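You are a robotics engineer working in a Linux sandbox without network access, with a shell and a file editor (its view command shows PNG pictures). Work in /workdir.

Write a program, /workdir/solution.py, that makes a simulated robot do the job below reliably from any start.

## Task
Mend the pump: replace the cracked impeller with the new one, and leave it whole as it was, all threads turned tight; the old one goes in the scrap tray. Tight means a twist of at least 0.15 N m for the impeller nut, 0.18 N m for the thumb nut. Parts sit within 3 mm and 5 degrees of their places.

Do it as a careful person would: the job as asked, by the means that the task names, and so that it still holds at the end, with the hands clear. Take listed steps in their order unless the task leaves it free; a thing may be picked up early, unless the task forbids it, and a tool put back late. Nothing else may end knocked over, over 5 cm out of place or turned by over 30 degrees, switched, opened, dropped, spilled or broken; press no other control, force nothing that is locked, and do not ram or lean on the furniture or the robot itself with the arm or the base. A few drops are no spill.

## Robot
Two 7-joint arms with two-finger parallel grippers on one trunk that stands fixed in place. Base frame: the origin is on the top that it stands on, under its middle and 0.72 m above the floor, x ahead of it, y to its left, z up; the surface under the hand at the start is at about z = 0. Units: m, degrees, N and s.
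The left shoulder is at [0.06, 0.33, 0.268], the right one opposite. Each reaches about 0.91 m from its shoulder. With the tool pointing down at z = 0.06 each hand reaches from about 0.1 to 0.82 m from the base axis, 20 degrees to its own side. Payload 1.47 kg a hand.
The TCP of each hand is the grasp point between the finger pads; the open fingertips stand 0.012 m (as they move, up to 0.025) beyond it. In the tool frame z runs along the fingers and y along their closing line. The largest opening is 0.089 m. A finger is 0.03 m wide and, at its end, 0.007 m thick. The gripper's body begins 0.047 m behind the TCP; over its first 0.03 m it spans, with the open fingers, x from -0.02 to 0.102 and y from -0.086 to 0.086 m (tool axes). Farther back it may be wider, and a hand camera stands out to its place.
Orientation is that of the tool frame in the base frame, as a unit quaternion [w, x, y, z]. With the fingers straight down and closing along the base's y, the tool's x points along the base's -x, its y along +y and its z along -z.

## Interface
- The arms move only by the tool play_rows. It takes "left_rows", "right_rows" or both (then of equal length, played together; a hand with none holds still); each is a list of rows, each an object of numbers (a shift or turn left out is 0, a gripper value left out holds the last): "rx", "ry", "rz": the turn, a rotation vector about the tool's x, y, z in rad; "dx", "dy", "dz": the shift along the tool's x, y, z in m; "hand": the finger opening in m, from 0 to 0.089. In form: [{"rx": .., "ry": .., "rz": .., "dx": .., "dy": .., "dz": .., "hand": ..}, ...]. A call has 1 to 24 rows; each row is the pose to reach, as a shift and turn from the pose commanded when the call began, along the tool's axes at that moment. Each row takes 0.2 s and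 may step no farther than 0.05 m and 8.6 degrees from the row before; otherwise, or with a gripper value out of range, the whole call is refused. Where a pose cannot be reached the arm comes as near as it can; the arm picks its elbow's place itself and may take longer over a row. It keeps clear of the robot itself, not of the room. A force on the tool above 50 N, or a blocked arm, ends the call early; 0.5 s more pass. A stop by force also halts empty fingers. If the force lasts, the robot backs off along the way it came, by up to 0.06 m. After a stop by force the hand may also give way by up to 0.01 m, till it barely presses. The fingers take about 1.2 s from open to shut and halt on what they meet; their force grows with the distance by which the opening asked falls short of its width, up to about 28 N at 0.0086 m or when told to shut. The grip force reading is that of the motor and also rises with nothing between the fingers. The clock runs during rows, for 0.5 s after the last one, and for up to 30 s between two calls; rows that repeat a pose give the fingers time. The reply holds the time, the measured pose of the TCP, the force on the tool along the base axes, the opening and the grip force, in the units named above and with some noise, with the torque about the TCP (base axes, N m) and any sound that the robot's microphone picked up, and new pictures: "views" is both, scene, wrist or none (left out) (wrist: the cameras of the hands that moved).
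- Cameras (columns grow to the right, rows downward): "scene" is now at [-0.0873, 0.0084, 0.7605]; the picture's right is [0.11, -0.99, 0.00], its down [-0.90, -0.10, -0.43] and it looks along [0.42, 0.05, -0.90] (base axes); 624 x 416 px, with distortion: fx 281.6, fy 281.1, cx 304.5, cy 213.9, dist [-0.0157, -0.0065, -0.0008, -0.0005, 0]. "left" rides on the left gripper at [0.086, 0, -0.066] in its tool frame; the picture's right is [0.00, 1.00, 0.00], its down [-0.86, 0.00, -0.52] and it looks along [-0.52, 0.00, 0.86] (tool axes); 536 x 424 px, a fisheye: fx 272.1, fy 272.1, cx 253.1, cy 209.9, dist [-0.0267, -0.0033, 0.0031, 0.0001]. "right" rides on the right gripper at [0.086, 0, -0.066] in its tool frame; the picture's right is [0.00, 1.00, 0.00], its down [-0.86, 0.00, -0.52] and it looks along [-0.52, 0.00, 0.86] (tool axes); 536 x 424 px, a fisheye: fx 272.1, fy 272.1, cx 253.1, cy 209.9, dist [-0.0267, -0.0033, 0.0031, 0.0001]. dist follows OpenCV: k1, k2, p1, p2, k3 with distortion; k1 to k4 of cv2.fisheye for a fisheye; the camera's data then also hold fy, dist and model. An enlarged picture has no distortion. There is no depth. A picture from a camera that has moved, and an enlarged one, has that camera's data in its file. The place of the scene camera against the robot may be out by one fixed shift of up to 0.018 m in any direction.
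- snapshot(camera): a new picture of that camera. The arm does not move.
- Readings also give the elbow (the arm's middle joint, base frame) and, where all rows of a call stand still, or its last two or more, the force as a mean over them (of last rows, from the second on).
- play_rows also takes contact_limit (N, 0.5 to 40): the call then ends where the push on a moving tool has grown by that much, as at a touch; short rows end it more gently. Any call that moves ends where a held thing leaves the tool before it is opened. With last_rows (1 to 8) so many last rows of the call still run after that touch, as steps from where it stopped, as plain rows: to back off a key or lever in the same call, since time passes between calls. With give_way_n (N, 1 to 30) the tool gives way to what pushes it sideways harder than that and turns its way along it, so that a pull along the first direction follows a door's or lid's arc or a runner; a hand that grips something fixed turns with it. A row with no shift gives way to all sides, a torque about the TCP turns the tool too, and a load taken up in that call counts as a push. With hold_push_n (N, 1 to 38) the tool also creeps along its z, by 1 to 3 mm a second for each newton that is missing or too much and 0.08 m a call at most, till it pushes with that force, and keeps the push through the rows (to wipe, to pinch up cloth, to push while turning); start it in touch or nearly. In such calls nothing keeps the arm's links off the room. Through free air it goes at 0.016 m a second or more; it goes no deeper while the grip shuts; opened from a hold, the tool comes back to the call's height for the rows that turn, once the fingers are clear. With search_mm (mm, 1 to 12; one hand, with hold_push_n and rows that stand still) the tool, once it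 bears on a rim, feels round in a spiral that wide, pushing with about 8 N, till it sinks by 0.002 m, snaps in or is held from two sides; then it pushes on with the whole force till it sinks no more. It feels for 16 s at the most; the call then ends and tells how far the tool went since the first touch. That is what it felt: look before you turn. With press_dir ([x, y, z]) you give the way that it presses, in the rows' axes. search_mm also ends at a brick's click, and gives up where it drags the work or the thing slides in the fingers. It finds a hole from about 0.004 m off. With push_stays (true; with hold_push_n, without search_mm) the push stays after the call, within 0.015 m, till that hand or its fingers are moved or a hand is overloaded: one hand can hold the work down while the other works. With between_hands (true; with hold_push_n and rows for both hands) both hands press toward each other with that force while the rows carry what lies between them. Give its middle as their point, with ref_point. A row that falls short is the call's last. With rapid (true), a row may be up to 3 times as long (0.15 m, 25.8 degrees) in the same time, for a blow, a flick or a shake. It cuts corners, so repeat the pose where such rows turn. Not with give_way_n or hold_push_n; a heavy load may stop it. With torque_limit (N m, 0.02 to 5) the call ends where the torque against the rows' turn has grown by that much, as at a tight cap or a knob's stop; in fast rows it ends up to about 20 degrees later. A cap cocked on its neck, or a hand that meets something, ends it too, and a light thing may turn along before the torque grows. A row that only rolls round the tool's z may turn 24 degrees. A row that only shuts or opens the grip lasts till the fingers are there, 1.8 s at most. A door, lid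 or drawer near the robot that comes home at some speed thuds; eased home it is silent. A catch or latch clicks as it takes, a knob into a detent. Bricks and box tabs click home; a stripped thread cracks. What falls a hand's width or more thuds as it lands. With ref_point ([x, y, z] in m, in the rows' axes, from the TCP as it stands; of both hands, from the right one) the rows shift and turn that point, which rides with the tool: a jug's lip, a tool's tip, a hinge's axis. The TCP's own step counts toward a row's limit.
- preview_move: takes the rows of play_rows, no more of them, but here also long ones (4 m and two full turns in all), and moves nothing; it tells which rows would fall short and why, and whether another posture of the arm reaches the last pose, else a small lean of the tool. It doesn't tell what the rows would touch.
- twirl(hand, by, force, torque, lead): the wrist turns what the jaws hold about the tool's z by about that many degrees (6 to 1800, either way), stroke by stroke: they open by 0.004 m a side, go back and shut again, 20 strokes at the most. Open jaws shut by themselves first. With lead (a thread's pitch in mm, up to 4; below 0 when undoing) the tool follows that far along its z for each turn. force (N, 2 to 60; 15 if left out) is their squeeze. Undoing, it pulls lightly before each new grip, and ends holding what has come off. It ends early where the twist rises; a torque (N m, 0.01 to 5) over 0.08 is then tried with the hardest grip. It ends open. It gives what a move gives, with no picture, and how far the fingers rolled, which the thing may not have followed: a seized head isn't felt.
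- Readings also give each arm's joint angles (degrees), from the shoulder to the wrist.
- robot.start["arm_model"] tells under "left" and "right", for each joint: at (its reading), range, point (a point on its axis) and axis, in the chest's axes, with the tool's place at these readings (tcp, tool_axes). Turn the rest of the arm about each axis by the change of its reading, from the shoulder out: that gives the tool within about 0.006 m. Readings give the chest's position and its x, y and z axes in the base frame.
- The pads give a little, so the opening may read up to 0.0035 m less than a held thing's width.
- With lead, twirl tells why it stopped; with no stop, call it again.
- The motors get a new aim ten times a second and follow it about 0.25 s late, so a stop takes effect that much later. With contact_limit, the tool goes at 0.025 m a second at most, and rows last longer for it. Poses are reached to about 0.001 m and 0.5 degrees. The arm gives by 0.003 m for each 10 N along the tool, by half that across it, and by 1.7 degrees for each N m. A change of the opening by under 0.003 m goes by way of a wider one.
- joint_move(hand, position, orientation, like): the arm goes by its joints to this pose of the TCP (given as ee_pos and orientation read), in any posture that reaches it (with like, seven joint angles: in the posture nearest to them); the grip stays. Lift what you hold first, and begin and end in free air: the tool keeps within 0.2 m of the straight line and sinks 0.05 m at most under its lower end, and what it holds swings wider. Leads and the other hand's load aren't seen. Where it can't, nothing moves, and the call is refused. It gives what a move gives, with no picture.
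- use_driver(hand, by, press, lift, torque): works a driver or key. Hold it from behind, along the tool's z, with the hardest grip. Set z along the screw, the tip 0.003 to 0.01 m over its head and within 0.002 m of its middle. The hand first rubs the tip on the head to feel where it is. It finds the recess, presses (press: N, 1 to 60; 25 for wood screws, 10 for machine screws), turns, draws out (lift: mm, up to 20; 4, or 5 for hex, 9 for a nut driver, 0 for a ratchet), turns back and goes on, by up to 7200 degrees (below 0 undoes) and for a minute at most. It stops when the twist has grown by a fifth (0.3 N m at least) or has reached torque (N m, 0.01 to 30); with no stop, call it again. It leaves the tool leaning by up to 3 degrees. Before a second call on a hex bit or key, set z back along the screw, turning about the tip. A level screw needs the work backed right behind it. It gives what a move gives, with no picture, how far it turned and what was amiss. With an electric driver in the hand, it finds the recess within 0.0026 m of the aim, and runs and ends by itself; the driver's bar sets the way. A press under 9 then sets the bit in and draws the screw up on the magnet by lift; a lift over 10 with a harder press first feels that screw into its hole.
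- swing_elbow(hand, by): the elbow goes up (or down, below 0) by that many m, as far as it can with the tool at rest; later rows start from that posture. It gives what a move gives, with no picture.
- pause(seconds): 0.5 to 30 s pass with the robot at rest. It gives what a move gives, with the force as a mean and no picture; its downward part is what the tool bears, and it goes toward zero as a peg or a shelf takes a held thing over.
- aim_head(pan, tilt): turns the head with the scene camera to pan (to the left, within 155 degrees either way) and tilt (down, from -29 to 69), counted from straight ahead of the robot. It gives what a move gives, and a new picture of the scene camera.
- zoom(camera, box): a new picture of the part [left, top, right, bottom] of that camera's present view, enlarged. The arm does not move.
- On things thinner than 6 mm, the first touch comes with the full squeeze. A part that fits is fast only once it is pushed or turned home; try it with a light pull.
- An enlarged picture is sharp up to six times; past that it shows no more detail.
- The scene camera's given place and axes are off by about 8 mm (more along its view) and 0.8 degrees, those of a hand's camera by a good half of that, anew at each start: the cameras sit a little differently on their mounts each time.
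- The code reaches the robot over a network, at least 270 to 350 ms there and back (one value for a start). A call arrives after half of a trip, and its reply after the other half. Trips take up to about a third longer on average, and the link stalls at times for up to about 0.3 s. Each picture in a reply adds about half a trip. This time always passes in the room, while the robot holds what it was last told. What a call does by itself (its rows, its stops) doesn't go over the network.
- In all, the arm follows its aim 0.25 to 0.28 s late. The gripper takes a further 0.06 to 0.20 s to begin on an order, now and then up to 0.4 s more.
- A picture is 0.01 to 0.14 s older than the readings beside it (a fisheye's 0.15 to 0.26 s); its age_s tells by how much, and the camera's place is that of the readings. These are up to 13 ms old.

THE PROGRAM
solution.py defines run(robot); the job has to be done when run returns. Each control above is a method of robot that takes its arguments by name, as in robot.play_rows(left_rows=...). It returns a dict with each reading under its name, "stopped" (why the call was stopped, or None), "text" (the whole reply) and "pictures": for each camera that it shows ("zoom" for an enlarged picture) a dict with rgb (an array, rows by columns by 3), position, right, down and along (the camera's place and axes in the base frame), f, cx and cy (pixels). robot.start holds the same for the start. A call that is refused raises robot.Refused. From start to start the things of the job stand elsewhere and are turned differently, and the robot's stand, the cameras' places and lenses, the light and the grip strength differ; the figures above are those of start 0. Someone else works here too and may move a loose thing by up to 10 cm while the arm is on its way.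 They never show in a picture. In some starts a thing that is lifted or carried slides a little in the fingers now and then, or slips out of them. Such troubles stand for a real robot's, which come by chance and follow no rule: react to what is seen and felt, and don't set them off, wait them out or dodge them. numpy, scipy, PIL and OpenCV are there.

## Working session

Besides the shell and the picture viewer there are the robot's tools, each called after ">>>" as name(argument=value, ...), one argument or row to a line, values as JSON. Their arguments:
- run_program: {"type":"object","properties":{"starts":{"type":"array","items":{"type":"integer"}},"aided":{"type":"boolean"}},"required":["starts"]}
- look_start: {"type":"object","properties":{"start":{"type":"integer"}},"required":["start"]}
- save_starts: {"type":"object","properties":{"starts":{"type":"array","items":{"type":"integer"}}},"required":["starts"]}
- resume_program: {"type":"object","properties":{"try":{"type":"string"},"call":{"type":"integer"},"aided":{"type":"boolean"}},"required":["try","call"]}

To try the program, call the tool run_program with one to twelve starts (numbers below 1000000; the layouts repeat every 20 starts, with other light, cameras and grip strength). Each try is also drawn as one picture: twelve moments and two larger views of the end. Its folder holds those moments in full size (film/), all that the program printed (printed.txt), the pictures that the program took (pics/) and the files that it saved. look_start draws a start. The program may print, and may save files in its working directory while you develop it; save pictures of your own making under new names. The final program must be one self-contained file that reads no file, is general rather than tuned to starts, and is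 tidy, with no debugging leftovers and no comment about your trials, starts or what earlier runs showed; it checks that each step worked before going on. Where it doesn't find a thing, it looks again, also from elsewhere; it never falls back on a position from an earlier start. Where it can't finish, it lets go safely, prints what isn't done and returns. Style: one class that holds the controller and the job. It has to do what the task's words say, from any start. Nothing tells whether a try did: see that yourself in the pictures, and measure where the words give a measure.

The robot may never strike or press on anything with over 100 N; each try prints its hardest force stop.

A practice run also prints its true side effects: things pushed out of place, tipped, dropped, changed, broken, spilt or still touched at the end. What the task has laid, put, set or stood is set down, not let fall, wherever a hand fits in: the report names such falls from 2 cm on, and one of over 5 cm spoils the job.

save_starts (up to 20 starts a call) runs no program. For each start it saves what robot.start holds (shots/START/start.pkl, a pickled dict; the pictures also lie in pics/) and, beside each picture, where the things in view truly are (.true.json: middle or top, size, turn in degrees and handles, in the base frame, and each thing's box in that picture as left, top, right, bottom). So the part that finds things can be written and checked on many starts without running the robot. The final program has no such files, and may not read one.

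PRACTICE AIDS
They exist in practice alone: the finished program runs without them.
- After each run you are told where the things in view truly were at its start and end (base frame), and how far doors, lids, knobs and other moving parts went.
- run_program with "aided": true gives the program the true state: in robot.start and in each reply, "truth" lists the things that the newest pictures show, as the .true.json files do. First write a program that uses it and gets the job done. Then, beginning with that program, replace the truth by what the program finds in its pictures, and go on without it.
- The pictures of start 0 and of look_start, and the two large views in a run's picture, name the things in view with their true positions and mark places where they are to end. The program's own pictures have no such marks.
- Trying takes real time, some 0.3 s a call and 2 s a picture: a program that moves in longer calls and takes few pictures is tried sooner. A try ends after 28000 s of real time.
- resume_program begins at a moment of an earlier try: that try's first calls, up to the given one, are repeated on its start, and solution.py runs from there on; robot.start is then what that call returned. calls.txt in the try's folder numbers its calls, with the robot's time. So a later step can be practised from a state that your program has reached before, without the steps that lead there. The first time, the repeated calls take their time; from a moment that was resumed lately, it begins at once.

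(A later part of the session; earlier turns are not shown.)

```bash
cd /workdir && cat src/_head.py src/a_geom.py
```

```text
"""Mend the pump: swap its cracked impeller for the new one and put the old one in the scrap tray."""
import itertools
import re
from types import SimpleNamespace

import cv2
import numpy as np
from scipy.optimize import least_squares, minimize
from scipy.spatial.transform import Rotation

# The robot. Lengths are in m and angles in degrees.
BASES = {"left": np.array([0.06, 0.33]), "right": np.array([0.06, -0.33])}
SHOULDER_Z, WRIST_ABOVE, WRIST_BEHIND = 0.268, 0.2465, 0.076
LINKS, LINK_BENDS = np.array([0.2977, 0.3512]), np.array([10.16, -12.75])
REACH = (0.212, 0.7)
WRIST_RANGE, WRIST_LIMIT = 150, 165
# Tilts of the hand that stand a fallen part up, and the one that leans it away from something close behind it.
TILTS, LEAN_AWAY = (70, 60, 50), -18
OPEN, WIDE, WIDEST = 0.045, 0.07, 0.089
CAMERA_PLACE = np.array([0.086, 0, -0.066])
CAMERA_AXES = np.array([[0, 1, 0], [-0.856, 0, -0.517], [-0.517, 0, 0.856]])
# Upright cylinders that hold the hand and the forearm: x, y, height of the underside over the TCP, radius.
HAND_DISCS = [(0, side * y, z, radius) for side in (1, -1)
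              for y, z, radius in ((0.02, -0.025, 0.016), (0.035, 0.015, 0.02), (0.055, 0.047, 0.026))]
HAND_DISCS += [(0.005, 0, 0.047, 0.026), (0.05, 0, 0.047, 0.022), (0.086, 0, 0.047, 0.025),
               (0, 0, 0.077, 0.045), (0, 0, 0.12, 0.065)]
ARM_DISCS = np.array([(-0.076, 0.05, 0.19, 0.055), (-0.076, -0.05, 0.19, 0.055), (-0.16, 0, 0.25, 0.07)])
# The same for a hand that tilts and goes down to the bench, with the distance back along the tool for x.
TILTED_DISCS = [(-0.01, 0, -0.1, 0.035), (0.048, 0.025, -0.116, 0.032), (0.048, -0.025, -0.116, 0.032),
                (0.106, 0, -0.116, 0.045), (0.17, 0, -0.118, 0.048), (0.223, 0, -0.118, 0.05), (0.266, 0, -0.12, 0.05),
                (0.255, 0, -0.077, 0.07), (0.234, 0.065, -0.04, 0.055), (0.234, -0.065, -0.04, 0.055)]

# The parts: finger gap on it, TCP's depth over its foot, height, height of the face that places it,
# radius of its footprint and of all of it, width of its coloured patch, rise of its foot as it first
# meets its shaft or stud, the least share of its outline that a picture has to show, and its symmetry.
SHAPES = {
    "thumb nut": dict(width=0.027, depth=0.027, height=0.019, face=0.019, radius=0.015, extent=0.018,
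                      patch=0.031, entry=0.008, match=0.5, period=1),
    "cap nut": dict(width=0.024, depth=0.028, height=0.021, face=0.012, radius=0.014, extent=0.016,
                    patch=0.026, entry=0.007, match=0.5, period=1),
    "impeller": dict(width=0.022, depth=0.044, height=0.03, face=0.03, radius=0.038, extent=0.04,
                     patch=0.07, entry=0.04, match=0.4, period=120),
    "guard": dict(width=0.024, depth=0.094, height=0.087, face=0.067, radius=0.048, extent=0.075,
                  patch=0.115, entry=0.023, match=0.35, period=180),
    "tray": dict(depth=0.11, height=0.03, radius=0.08, extent=0.085, patch=0.135, period=90),
}
PUMP_TOP, STUD_OFFSET, STUD_NUT_TOP, TRAY_FLOOR = 0.073, 0.063, 0.159, 0.004
MOST_TURNS, SEATED_TWIST, MOST_TWIST = 13, 0.08, 0.4
AT_REST = ("pump", "bench", "unsure")
TRIES = 12

# The map of the bench, and the heights taken for a narrow and a wide unseen patch and for what is beyond the rim.
CELL = 0.005
GRID = np.stack(np.meshgrid(np.arange(-0.4, 1, CELL), np.arange(-0.95, 0.95, CELL), [0], indexing="ij"), -1)[:, :, 0]
LOW, TALL, WALL = 0.04, 0.28, 9.0
def wrap(angle, period=360):
    """The angle brought to within half a period of zero."""
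    return (angle + period / 2) % period - period / 2


def unit(heading):
    return np.array([np.cos(np.radians(heading)), np.sin(np.radians(heading))])


def heading_of(vector):
    return float(np.degrees(np.arctan2(vector[1], vector[0])))


def turned(rotation_vector):
    return Rotation.from_rotvec(rotation_vector, degrees=True).as_matrix()


def project(view, points):
    """Pixel columns and rows of points given in the base frame."""
    x, y, z = np.moveaxis((np.asarray(points) - view["position"]) @ view["axes"], -1, 0)
    z = np.maximum(z, 1e-3)
    a, b = x / z, y / z
    k = view.get("dist")
    if view.get("model") == "fisheye":
        r = np.hypot(a, b) + 1e-12
        t = np.arctan(r)
        scale = t * (1 + k[0] * t**2 + k[1] * t**4 + k[2] * t**6 + k[3] * t**8) / r
        a, b = a * scale, b * scale
    elif k is not None:
        a, b = np.clip(a, -1.6, 1.6), np.clip(b, -1.2, 1.2)
        r2 = a * a + b * b
        scale = 1 + k[0] * r2 + k[1] * r2**2 + k[4] * r2**3
        a, b = (a * scale + 2 * k[2] * a * b + k[3] * (r2 + 2 * a * a),
                b * scale + 2 * k[3] * a * b + k[2] * (r2 + 2 * b * b))
    return np.stack([view["cx"] + view["f"] * a, view["cy"] + view["fy"] * b], -1)


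def rays_through(view, pixels):
    pixels = np.asarray(pixels, float)
    lens = np.array([[view["f"], 0, view["cx"]], [0, view["fy"], view["cy"]], [0, 0, 1]])
    undistort = cv2.fisheye.undistortPoints if view.get("model") == "fisheye" else cv2.undistortPoints
    flat = undistort(pixels.reshape(-1, 1, 2), lens, np.array(view.get("dist", [0] * 5), float))
    return flat.reshape(pixels.shape) @ view["axes"][:, :2].T + view["axes"][:, 2]


def on_plane(view, pixels, z):
    """Where the rays through pixels meet the level plane at height z."""
    rays = rays_through(view, pixels)
    return view["position"] + rays * (z - view["position"][2]) / np.minimum(rays[..., 2:], -1e-3)


def meeting_point(views, pixels):
    """The point nearest to the rays through one pixel of each view."""
    across = [np.eye(3) - np.outer(ray, ray) / (ray @ ray) for ray in map(rays_through, views, pixels)]
    return np.linalg.solve(sum(across), sum(matrix @ view["position"] for matrix, view in zip(across, views)))


def sample(image, pixels):
    """Picture values at an array of pixels; zero outside the picture."""
    grid = pixels.reshape(-1, pixels.shape[-2], 2).astype(np.float32)
    return cv2.remap(image, grid, None, cv2.INTER_LINEAR).reshape(pixels.shape[:-1] + image.shape[2:])


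def centroid(shape):
    """The middle of a polygon, or of what is drawn on a canvas."""
    moments = cv2.moments(shape)
    return np.array([moments["m10"], moments["m01"]]) / max(moments["m00"], 1e-12)
```

```bash
cd /workdir && sed -n 1,520p src/d_class.py
```

```text
def link_angles(reach, z):
    """Leans of upper arm and forearm from the upright that put the tool, pointing down, there."""
    wrist = np.array([z + WRIST_ABOVE - SHOULDER_Z, reach - WRIST_BEHIND])
    span = np.linalg.norm(wrist)
    cosines = (span**2 + LINKS**2 - LINKS[::-1]**2) / (2 * span * LINKS)
    return heading_of(wrist) + np.degrees(np.arccos(np.clip(cosines, -1, 1))) * [-1, 1]


def tool_frame(yaw, tilt=0):
    """Tool axes with the fingers down and the camera's side toward the heading yaw, then tilted so that it rises."""
    return turned([0, 0, yaw]) * [1, -1, -1] @ turned([0, tilt, 0])


def largest(mask):
    """The largest connected part of a mask."""
    labels = cv2.connectedComponents(mask)[1]
    return mask * (labels == 1 + np.bincount(labels.ravel(), minlength=2)[1:].argmax())


def cells(x, y):
    """Indices of the map's cells at those places."""
    return tuple(np.clip(np.rint((value - origin) / CELL).astype(int), 0, size - 1)
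                 for value, origin, size in zip((x, y), GRID[0, 0], GRID.shape))


def unseen_heights(unseen, seen, pump):
    """How tall the unseen cells of the bench may be. A long straight front beside the pump is the leaning leaflet."""
    labels = cv2.connectedComponents(cv2.morphologyEx(unseen, cv2.MORPH_OPEN, disc(3)))[1]
    wide = cv2.morphologyEx(unseen, cv2.MORPH_OPEN, disc(10)) * labels
    tall = cv2.dilate(np.isin(labels, wide[wide > 0]).astype(np.uint8), disc(4)) * unseen
    heights = np.where(tall, TALL, LOW)
    places, across = GRID[..., :2], unit(pump[3] + 90)
    nearer = places - 0.01 * np.sign((places - pump[:2]) @ across)[..., None] * across
    front = places[tall * seen[cells(*np.moveaxis(nearer, -1, 0))] > 0]
    headings = pump[3] + np.r_[60:121, 240:301]
    depths = (front - pump[:2]) @ unit(headings)
    lines = np.abs(depths.T - np.arange(0.04, 0.5, CELL)[:, None, None]) < 0.008
    line = np.unravel_index(lines.sum(-1).argmax(), lines.shape[:2])
    if lines[line].sum() > 90:
        local = (places - front[lines[line]].mean(0)) @ unit(headings[line[1]] + np.array([0, 90]))
        leaflet = (tall > 0) & (local[..., 0] > -0.02) & (np.abs(local[..., 1]) < 0.3)
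        heights[leaflet] = (0.025 * np.ceil(local[leaflet, 0] / 0.012) + 0.055).clip(0.055, TALL)
    return heights


def new_part(name, shape, colour, seat_z, **more):
    return SimpleNamespace(name=name, shape=shape, colour=colour, seat=np.array([0, 0, seat_z, 0.0]), pose=None,
                           where="pump", askew=False, **SHAPES[shape], **more)


class PumpRepair:
    """Takes the pump apart, swaps its impeller and builds it up again.

    A step that does not work raises RuntimeError, or LookupError where the arm has no way to go. Each part's
    `where` (pump, loose, hand, bench, unsure or lost) lets the step be taken up again from the state that it left.
    """

    def __init__(self, robot):
        self.robot = robot
        self.reading = dict(robot.start)
        self.hand = self.worker = self.helper = None
        self.raised = set()
        self.aim, self.yaw, self.tilt = np.zeros(3), 0.0, 0.0
        self.mounts = {}
        self.views, self.bad_spots = [], []
        self.bare = np.zeros(GRID.shape[:2], bool)
        self.heights = self.levels = self.room = None
        self.thumb_nuts = [new_part(f"{side} thumb nut", "thumb nut", "brass", 0.14, pitch=0.00125, twist=0.26)
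                           for side in ("near", "far")]
        self.guard = new_part("guard", "guard", "blue", PUMP_TOP)
        self.cap_nut = new_part("impeller nut", "cap nut", "red", 0.11, pitch=0.001, twist=0.22)
        self.old = new_part("cracked impeller", "impeller", "tan", 0.08)
        self.new = new_part("new impeller", "impeller", "white", 0.08)
        self.tray = new_part("scrap tray", "tray", "orange", 0)
        self.new.where = self.tray.where = "lost"
        self.things = [*self.thumb_nuts, self.guard, self.cap_nut, self.old, self.new, self.tray]

    # The job

    def run(self):
        steps = [("find the pump", self.survey, ()), ("measure the pump", self.calibrate, ()),
                 ("find the new impeller", self.visit, (self.new,))]
        steps += [(f"take off the {part.name}", self.remove, (part,))
                  for part in (*self.thumb_nuts, self.guard, self.cap_nut)]
        steps += [("see how the shaft is turned", self.sight_shaft, ()),
                  ("put the cracked impeller in the scrap tray", self.scrap, ())]
        steps += [(f"fit the {part.name}", self.install, (part,))
                  for part in (self.new, self.cap_nut, self.guard, *self.thumb_nuts)]
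        while steps and self.attempt(*steps[0]):
            steps.pop(0)
        if not self.attempt("bring the hands clear", self.stand_clear, ()):
            steps.append(("bring the hands clear",))
        print("Not done: " + "; ".join(step[0] for step in steps) if steps else "The pump is mended.")

    def attempt(self, label, step, arguments):
        for _ in range(TRIES):
            try:
                self.back_off()
                step(*arguments)
                print(f"Done: {label}")
                return True
            except (RuntimeError, LookupError) as trouble:
                print(f"Trouble in '{label}': {trouble}")
        return False

    def remove(self, part):
        if part.where == "pump":
            self.over_seat(part, self.worker)
            self.seen_in_place(part, 0.004, 10)
        if part.where in ("pump", "loose"):
            self.take_off(part, self.worker)
        if part.where == "hand":
            self.lay_down()
        else:
            self.visit(part)

    def sight_shaft(self):
        """The shaft's six flats leave the blades two ways to point; the new ones are to point as the old ones do."""
        self.over_seat(self.old, self.worker)
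        turn = self.seen_in_place(self.old, 0.004, 60)[3] - self.old.seat[3]
        self.new.seat[3] = self.old.pose[3] = self.old.seat[3] + 60 * np.rint(turn / 60)

    def install(self, part):
        self.pick_up(part, self.worker)
        if hasattr(part, "pitch"):
            self.screw_on(part)
        else:
            self.slide_on(part)
        self.back_off()
        self.seen_in_place(part, 0.002, 4.5)
        part.where, part.pose = "pump", part.seat.copy()

    def scrap(self):
        if self.held:
            self.lay_down()
        self.visit(self.tray)
        self.pick_up(self.old, self.hand)
        self.visit(self.tray)
        self.set_down(self.tray.pose[:2], TRAY_FLOOR)
        self.lift(0.05)
        pose = self.tray_pose()
        if pose is None or np.linalg.norm(pose[:2] - self.old.pose[:2]) > 0.03:
            raise RuntimeError("the cracked impeller is not seen in the tray")

    def stand_clear(self):
        if self.held:
            self.lay_down()
        self.raise_arms()

    # Readings

    @property
    def held(self):
        return next((part for part in self.things if part.where == "hand"), None)

    @property
    def tcp(self):
        return np.array(self.reading[self.hand + "_ee_pos"])

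    @property
    def gap(self):
        return self.reading[self.hand + "_finger_gap"]

    @property
    def force(self):
        return np.array(self.reading[self.hand + "_ft_force"])

    @property
    def base(self):
        return BASES[self.hand]

    def tool_axes(self):
        return Rotation.from_quat(np.roll(self.reading[self.hand + "_orientation"], -1)).as_matrix()

    def command(self, name, **arguments):
        try:
            reply = getattr(self.robot, name)(**arguments)
        except self.robot.Refused as refusal:
            raise LookupError(f"{name} was refused: {refusal}") from refusal
        self.reading.update(reply)
        return reply

    def note_stop(self):
        """After a move that ended early, take the measured pose for the commanded one."""
        x, y, _ = self.tool_axes().T
        self.aim, self.yaw = self.tcp, self.wrist_yaw(self.tcp, heading_of(y) + 90)
        if self.tilt:
            self.tilt = np.degrees(np.arcsin(x[2]))

    def check_hold(self, stopped):
        part = self.held
        if part and "left the tool" in (stopped or ""):
            self.feel()
        if part and self.gap < 0.008:
            part.where, part.pose = "lost", np.array([*self.tcp[:2], 0, 0])
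            raise RuntimeError(f"the {part.name} is no longer between the fingers")

    def feel(self):
        """The mean force on the hand at rest."""
        self.command("pause", seconds=0.5)
        return self.force

    # Small moves

    def move(self, shift=(0, 0, 0), turn=0, tilt=0, grip=None, pace=0.02, turn_pace=22, about=None, **limits):
        """Set the fingers, then shift the tool (base axes) and tilt it or turn it, about itself or about a place.

        Tells whether a limit ended the move.
        """
        rows = [] if grip is None else [{"hand": grip}]
        lever = np.zeros(3) if about is None else np.array([*(about - self.tcp[:2]), 0])
        count = int(np.ceil(max(np.linalg.norm(shift) / pace, abs(turn) / turn_pace, abs(tilt) / 6)))
        way = np.zeros(3)
        for share in np.linspace(0, 1, count + 1)[1:]:
            way = share * np.asarray(shift) + lever - turned([0, 0, share * turn]) @ lever
            row = [*(way @ tool_frame(self.yaw, self.tilt)), *(share * np.radians([tilt, -turn]))]
            rows.append(dict(zip(("dx", "dy", "dz", "ry", "rz"), map(float, row))))
        if not rows:
            return False
        reply = self.command("play_rows", **{self.hand + "_rows": rows}, **limits)
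        self.aim, self.yaw, self.tilt = self.aim + way, self.yaw + turn, self.tilt + tilt
        stopped = reply["stopped"] or ("the arm fell short of its aim" if "out of reach" in reply["text"] else None)
        if stopped and "contact_limit" in limits and "measured" not in stopped:
            self.aim[2] = self.tcp[2]
        elif stopped:
            self.note_stop()
        self.check_hold(stopped)
        if stopped and (not limits or not reply["stopped"] or "blocked" in stopped):
            raise RuntimeError(stopped)
        return bool(stopped)

    def lift(self, rise, **options):
        return self.move((0, 0, rise), **options)

    def lower(self, z, limit=5, pace=0.005):
        """Go down to z or to a touch; tells whether something was touched."""
        return self.lift(z - self.aim[2], pace=max(pace, abs(z - self.aim[2]) / 22), contact_limit=limit)

    def centre(self, place):
        """Bring the TCP over the place by its readings."""
        for _ in range(3):
            miss = place - self.tcp[:2]
            if np.linalg.norm(miss) < 0.0008:
                break
            self.move([*(0.6 * miss), 0])

    def back_off(self, least=0):
        """Let go of what is still on the pump, rise clear of whatever is under the hand, and point the tool down."""
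        if self.hand is None or self.hand in self.raised:
            return
        self.map_obstacles()
        z = max(self.aim[2] + least, 0.16 if self.tilt else 0)
        z = self.free_height([*self.aim[:2], z - 0.012, self.yaw], 0) + 0.012
        self.lift(round(z - self.aim[2], 4), grip=OPEN if not self.held and self.gap < 0.037 else None, pace=0.018)
        self.move(tilt=-self.tilt)

    # Long moves

    def wrist_yaw(self, place, yaw=None, period=360):
        """The like of yaw that is nearest to the middle of the wrist's range at that place."""
        outward = heading_of(place[:2] - self.base)
        return outward if yaw is None else outward + wrap(yaw - outward, period)

    def joint_move(self, hand, position, axes, joints):
        mirror = -np.sign(BASES[hand][1])
        reply = self.command("joint_move", hand=hand, position=np.asarray(position).tolist(),
                             orientation=np.roll(Rotation.from_matrix(axes).as_quat(), 1).tolist(),
                             like=(joints * np.array([mirror, 1, mirror, 1, mirror, 1, mirror])).tolist())
        return reply["stopped"]

    def swing_to(self, pose):
        outward = self.wrist_yaw(pose)
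        upper, fore = link_angles(np.linalg.norm(pose[:2] - self.base), pose[2]) - LINK_BENDS
        stopped = self.joint_move(self.hand, pose[:3], tool_frame(pose[3]),
                                  [outward, upper, 0, fore - upper, 0, 180 - fore, outward - pose[3]])
        self.raised.discard(self.hand)
        self.aim, self.yaw = np.array(pose[:3]), pose[3]
        if stopped:
            self.note_stop()
        self.check_hold(stopped)
        if stopped:
            raise RuntimeError(stopped)

    def ready_pose(self):
        inward = -50 * np.sign(self.base[1])
        return np.array([*(self.base + 0.38 * unit(inward)), 0.42, inward])

    def raise_arms(self):
        """Stand both arms upright, out of each other's way and of the head's view."""
        if self.hand and self.hand not in self.raised:
            self.travel(self.ready_pose())
        for hand in sorted(set(BASES) - self.raised, key=lambda h: abs(self.reading[h + "_ee_pos"][1])):
            inward = -50 * np.sign(BASES[hand][1])
            stopped = self.joint_move(hand, [*(BASES[hand] + 0.28 * unit(inward)), 0.985],
                                      tool_frame(inward, 90), [inward, 0, 0, 10, 0, 80, 0])
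            if stopped:
                raise RuntimeError(stopped)
            self.raised.add(hand)

    def use(self, hand):
        """Work with this arm from now on, with the other one raised."""
        if hand != self.hand:
            self.raise_arms()
            self.hand = hand
        if hand in self.raised:
            self.swing_to(self.ready_pose())

    def between(self, start, goal, shares):
        """Poses (x, y, z, yaw) at those shares of the way that the joints take from one pose to another."""
        ends = [[self.wrist_yaw(pose), *link_angles(np.linalg.norm(pose[:2] - self.base), pose[2]), pose[3]]
                for pose in (start, goal)]
        way = ends[0] + np.outer(shares, np.subtract(ends[1], ends[0]))
        up, out = unit(way[:, 1:3]) @ LINKS
        places = self.base + ((out + WRIST_BEHIND) * unit(way[:, 0])).T
        return np.column_stack([places, up + SHOULDER_Z - WRIST_ABOVE, way[:, 3]])

    def travel(self, goal):
        """Go to a pose (x, y, z, yaw) by the lowest route that keeps clear of everything."""
        self.use(self.hand)
        self.map_obstacles()
        start, goal = np.array([*self.aim, self.yaw]), np.array(goal, float)
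        routes = [[start, goal]]
        for height, shares, yaw in itertools.product(np.arange(min(start[2], goal[2]) + 0.01, 0.48, 0.02),
                                                     ((0.35, 0.65), (0, 0.65), (0.35, 1), (0, 1), (0, 0.5, 1)),
                                                     (None, start[3], goal[3])):
            stops = self.between(start, goal, shares)
            # A middle stop leads round the mast.
            stops[1:-1, 0] += 0.09
            stops[:, 2] = np.maximum(stops[:, 2], height)
            outward = np.array([self.wrist_yaw(stop) for stop in stops])
            stops[:, 3] = np.clip(stops[:, 3] if yaw is None else yaw, outward - WRIST_LIMIT, outward + WRIST_LIMIT)
            routes.append([start, *stops, goal])

        def room(route):
            legs = [self.between(a, b, np.linspace(0, 1, 20)) for a, b in zip(route, route[1:])]
            return self.clearance(np.concatenate(legs)).min()

        rooms = np.minimum([room(route) for route in routes], 0.02)
        if rooms.max() < min(0, *self.clearance([start, goal])) - 0.003:
            raise LookupError("no clear way there is known")
        for stop in routes[np.argmax(rooms > rooms.max() - 0.004)][1:]:
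            if np.abs(stop - [*self.aim, self.yaw]).max() > 1e-4:
                self.swing_to(stop)

    def travel_over(self, pose):
        """Go to the pose, or as little above it as there is room for; tells whether that was possible."""
        self.map_obstacles()
        reach = np.clip(np.linalg.norm(pose[:2] - self.base), *REACH)
        goal = np.array([*(self.base + reach * unit(self.wrist_yaw(pose))), *pose[2:]])
        goal[2] = self.free_height(goal, 0.008)
        if self.clearance(goal)[0] < 0.003:
            return False
        try:
            self.travel(goal)
        except LookupError:
            return False
        return True

    # The room for the hand

    def map_obstacles(self, target=None):
        """For each level of height, work out how far each cell is from anything taller.

        A target is left out; and since the hand feels its way down to it, the pump is then drawn tightly.
        """
        heights = np.zeros(GRID.shape[:2])
        known = np.zeros_like(self.bare)

        def add(middle, heading, half, radius, top, explains=0.0, wall=1):
            local = np.abs((GRID[..., :2] - middle) @ turned([0, 0, heading])[:2, :2])
            distance = np.linalg.norm(np.maximum(local - half, 0), axis=-1) - radius
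            inside = (distance <= 0) & (distance > -wall)
            heights[inside] = np.maximum(heights[inside], top)
            known[distance <= explains] = True

        for base in BASES.values():
            add(base, 0, 0, 0.07, 0.19, 0.08)
        add((0, 0), 0, 0, 0.05, 0.06, 0.03)
        add((-0.015, 0), 0, (0.08, 0.015), 0.008, 0.11, 0.03)
        if self.guard.pose is not None:
            pump = self.guard.seat[:2], self.guard.seat[3]
            add(*pump, (0.08, 0.06), 0.002, PUMP_TOP, 0.045)
            add(*pump, (0.09, 0), 0.012, 0.015)
            add(*pump, (0, 0.07), 0.012, 0.015)
            if target is None:
                add(*pump, (STUD_OFFSET, 0), 0.016, 0.16)
                add(*pump, 0, 0.046, 0.16)
            for nut in self.thumb_nuts:
                add(nut.seat[:2], 0, 0, 0.009, 0.156)
        for thing in self.things:
            if thing.where in AT_REST and thing.pose is not None:
                hidden = thing.radius + (0.03 if thing is self.tray else 0.015)
                self.bare[np.linalg.norm(GRID[..., :2] - thing.pose[:2], axis=-1) < hidden] = True
                top = 0 if thing is target else thing.pose[2] + thing.height
                if thing is self.guard:
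                    add(thing.pose[:2], 0, 0, 0.013, top)
                    top -= 0.019
                    add(thing.pose[:2], thing.pose[3], (STUD_OFFSET, 0), 0.016, top)
                add(thing.pose[:2], 0, 0, thing.radius, top, *((0.04, 0.025) if thing is self.tray else ()))
        known = largest(cv2.morphologyEx((known | self.bare).astype(np.uint8), cv2.MORPH_OPEN, disc(2)))
        corners = cv2.boxPoints(cv2.minAreaRect(cv2.findNonZero(known * self.bare)))
        bench = cv2.fillConvexPoly(np.zeros_like(known), np.rint(corners).astype(np.int32), 1)
        known = cv2.morphologyEx(known, cv2.MORPH_CLOSE, disc(2))
        unseen = known < bench
        heights[unseen] = unseen_heights(unseen.astype(np.uint8), known, self.guard.seat)[unseen]
        heights[cv2.erode(bench, disc(4)) == 0] = WALL
        self.heights, self.levels = heights, np.unique(heights)
        self.room = np.array([cv2.distanceTransform((heights <= level).astype(np.uint8), cv2.DIST_L2, 5)
                              for level in self.levels]) * CELL

    def clearance(self, poses, tilt=0, hand=None):
        """The sideways room left round the hand, its wrist and its load at each pose (x, y, z, yaw)."""
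        poses = np.atleast_2d(poses)
        up, back = unit(tilt)
        if tilt > 0:
            discs = HAND_DISCS + [(-way * back, y, z + way * up, radius) for way, y, z, radius in TILTED_DISCS]
        else:
            discs = [(x * up - z * back, y, z * up + x * back, radius) for x, y, z, radius in HAND_DISCS]
        if self.held:
            discs.append((0, 0, -self.held.depth, 1.4 * self.held.extent if self.held.askew else self.held.radius))
        if self.held is self.guard:
            discs += [(*(side * STUD_OFFSET * unit(self.guard.turn)), -0.035, 0.018) for side in (1, -1)]
        discs = np.array(discs)
        places, yaws = poses[:, :1] + 1j * poses[:, 1:2], np.exp(1j * np.radians(poses[:, 3:]))
        wrists = places - WRIST_ABOVE * back * yaws
        outward = np.exp(1j * np.angle(wrists - complex(*BASES[hand or self.hand])))
        spots = np.hstack([places + yaws * (discs[:, :2] @ [1, 1j]), wrists + outward * (ARM_DISCS[:, :2] @ [1, 1j])])
        discs = np.vstack([discs, ARM_DISCS - [0, 0, 0.21 * (1 - up), 0]])
        level = np.maximum(np.searchsorted(self.levels, poses[:, 2:3] + discs[:, 2] - 0.006) - 1, 0)
        rooms = self.room[(level, *cells(spots.real, spots.imag))] - discs[:, 3]
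        # The arm keeps clear of the head's mast by itself.
        from_mast = np.abs(spots - spots.real.clip(-0.08, 0)) - 0.02 - discs[:, 3]
        return np.minimum(rooms.min(1), from_mast[:, :-len(ARM_DISCS)].min(1))

    def free_height(self, pose, room):
        """The lowest height from the pose's upward at which the hand has that room, or else the most."""
        poses = pose + np.outer(np.arange(0, 0.25, 0.005), [0, 0, 1, 0])
        return poses[np.argmax(np.minimum(self.clearance(poses), room)), 2]

    def roomiest_yaw(self, place, z, yaws=None):
        """The yaw, of those given or of all, that leaves the hand most room at the place, and that room."""
        outward = self.wrist_yaw(place)
        turns = np.arange(-WRIST_RANGE, WRIST_RANGE + 1, 10) if yaws is None else wrap(np.subtract(yaws, outward))
        rooms = self.clearance([[*place[:2], z, outward + turn] for turn in turns]) - (np.abs(turns) > WRIST_LIMIT + 1)
        best = np.argmax(np.minimum(rooms, 0.04) - 5e-5 * np.abs(turns))
        return outward + turns[best], rooms[best]

    def turn_range(self, z):
        """The lowest and the highest yaw to which the hand can turn at the height z under its present place."""
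        ends = []
        for way in (-1, 1):
            turns = way * np.arange(10, WRIST_RANGE + 11 - way * (self.yaw - self.wrist_yaw(self.aim)), 10)
            rows = [{"dz": float(self.aim[2] - z), "rz": float(-np.radians(turn))} for turn in (0, *turns)]
            short = re.search(r"fall short: row (\d+)",
                              self.command("preview_move", **{self.hand + "_rows": rows[:24]})["text"])
            free = self.clearance([[*self.aim, self.yaw + turn] for turn in turns]) > 0.01
            count = min(int(short.group(1)) - 2 if short else 23, np.argmin([*free, False]))
            ends.append(self.yaw + way * 10 * max(count - 1, 0))
        if ends[1] - ends[0] < 60:
            raise RuntimeError("there is no room to turn the hand")
        return ends

    # Pictures

    def view_of(self, picture, camera):
        """A picture with its camera's place, corrected for how the camera really sits on its mount."""
        mount = self.mounts.get(camera, np.zeros(6))
        axes = np.column_stack([picture["right"], picture["down"], picture["along"]])
        return {"fy": picture["f"], **picture, "camera": camera, "axes": axes @ turned(mount[3:]),
                "position": picture["position"] + axes @ mount[:3] / 1000}

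    def wide_view(self, reply, camera):
        """A whole picture, with its tones counted from the bench's and with the arms that may block it."""
        view = self.view_of(reply["pictures"][camera], camera)
        tone = tones(view)
        near = (np.abs(GRID[..., :2] - [0.2, 0]) < [0.2, 0.24]).all(-1)
        bench = sample(tone, project(view, GRID[self.bare if self.bare.any() else near][::7]))
        bench = bench[bench[:, 0] > 3.8]
        view["tone"] = tone - (np.median(bench, 0) if len(bench) > 40 else np.float32([4.8, 0, 0]))
        view["arms"] = [([*base, z], 0.085) for base in BASES.values() for z in (0, 0.06, 0.12)]
        view["arms"] += [(ball, 0.13) for hand, base in BASES.items()
                         for ball in np.linspace([*base, SHOULDER_Z], self.reading[hand + "_elbow"], 4)]
        return view

    @staticmethod
    def unblocked(view, points):
        rays = points - view["position"]
        rays = rays / np.linalg.norm(rays, axis=-1, keepdims=True)
        balls = np.array([ball for ball, _ in view["arms"]]) - view["position"]
        radii = np.array([radius for _, radius in view["arms"]])
        return (rays @ balls.T < np.sqrt(np.maximum((balls**2).sum(1) - radii**2, 0))).all(-1)

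    def note_bench(self, view):
        """Mark the cells where the picture shows the bare bench; rim and leaflet stay as the head has seen them."""
        mask = coloured(cv2.GaussianBlur(view["tone"], (0, 0), 1), "bench").astype(np.uint8)
        seen = sample(cv2.morphologyEx(mask, cv2.MORPH_OPEN, disc(2)), project(view, GRID)) > 0
        if view["camera"] != "scene":
            steep = np.linalg.norm(GRID - view["position"], axis=-1) < 1.8 * view["position"][2]
            seen &= steep & ((self.heights < 0.06) | (self.heights == TALL))
        self.bare |= seen & self.unblocked(view, GRID)
        return view

    def head_views(self):
        self.raise_arms()
        for pan in (-50, 50, 0):
            yield self.wide_view(self.command("aim_head", pan=pan, tilt=62), "scene")

    def hand_view(self):
        return self.note_bench(self.wide_view(self.command("snapshot", camera=self.hand), self.hand))

    def views_from_above(self, place):
        hand = self.hand
        for turn in (-120, 0, 120):
            self.use(hand)
            if self.travel_over([*place, 0.42, self.wrist_yaw(place) + turn]):
                yield self.hand_view()

    def close_picture(self, middle, radius):
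        """An enlarged picture from the hand's camera of what lies round a point."""
        axes = self.tool_axes()
```

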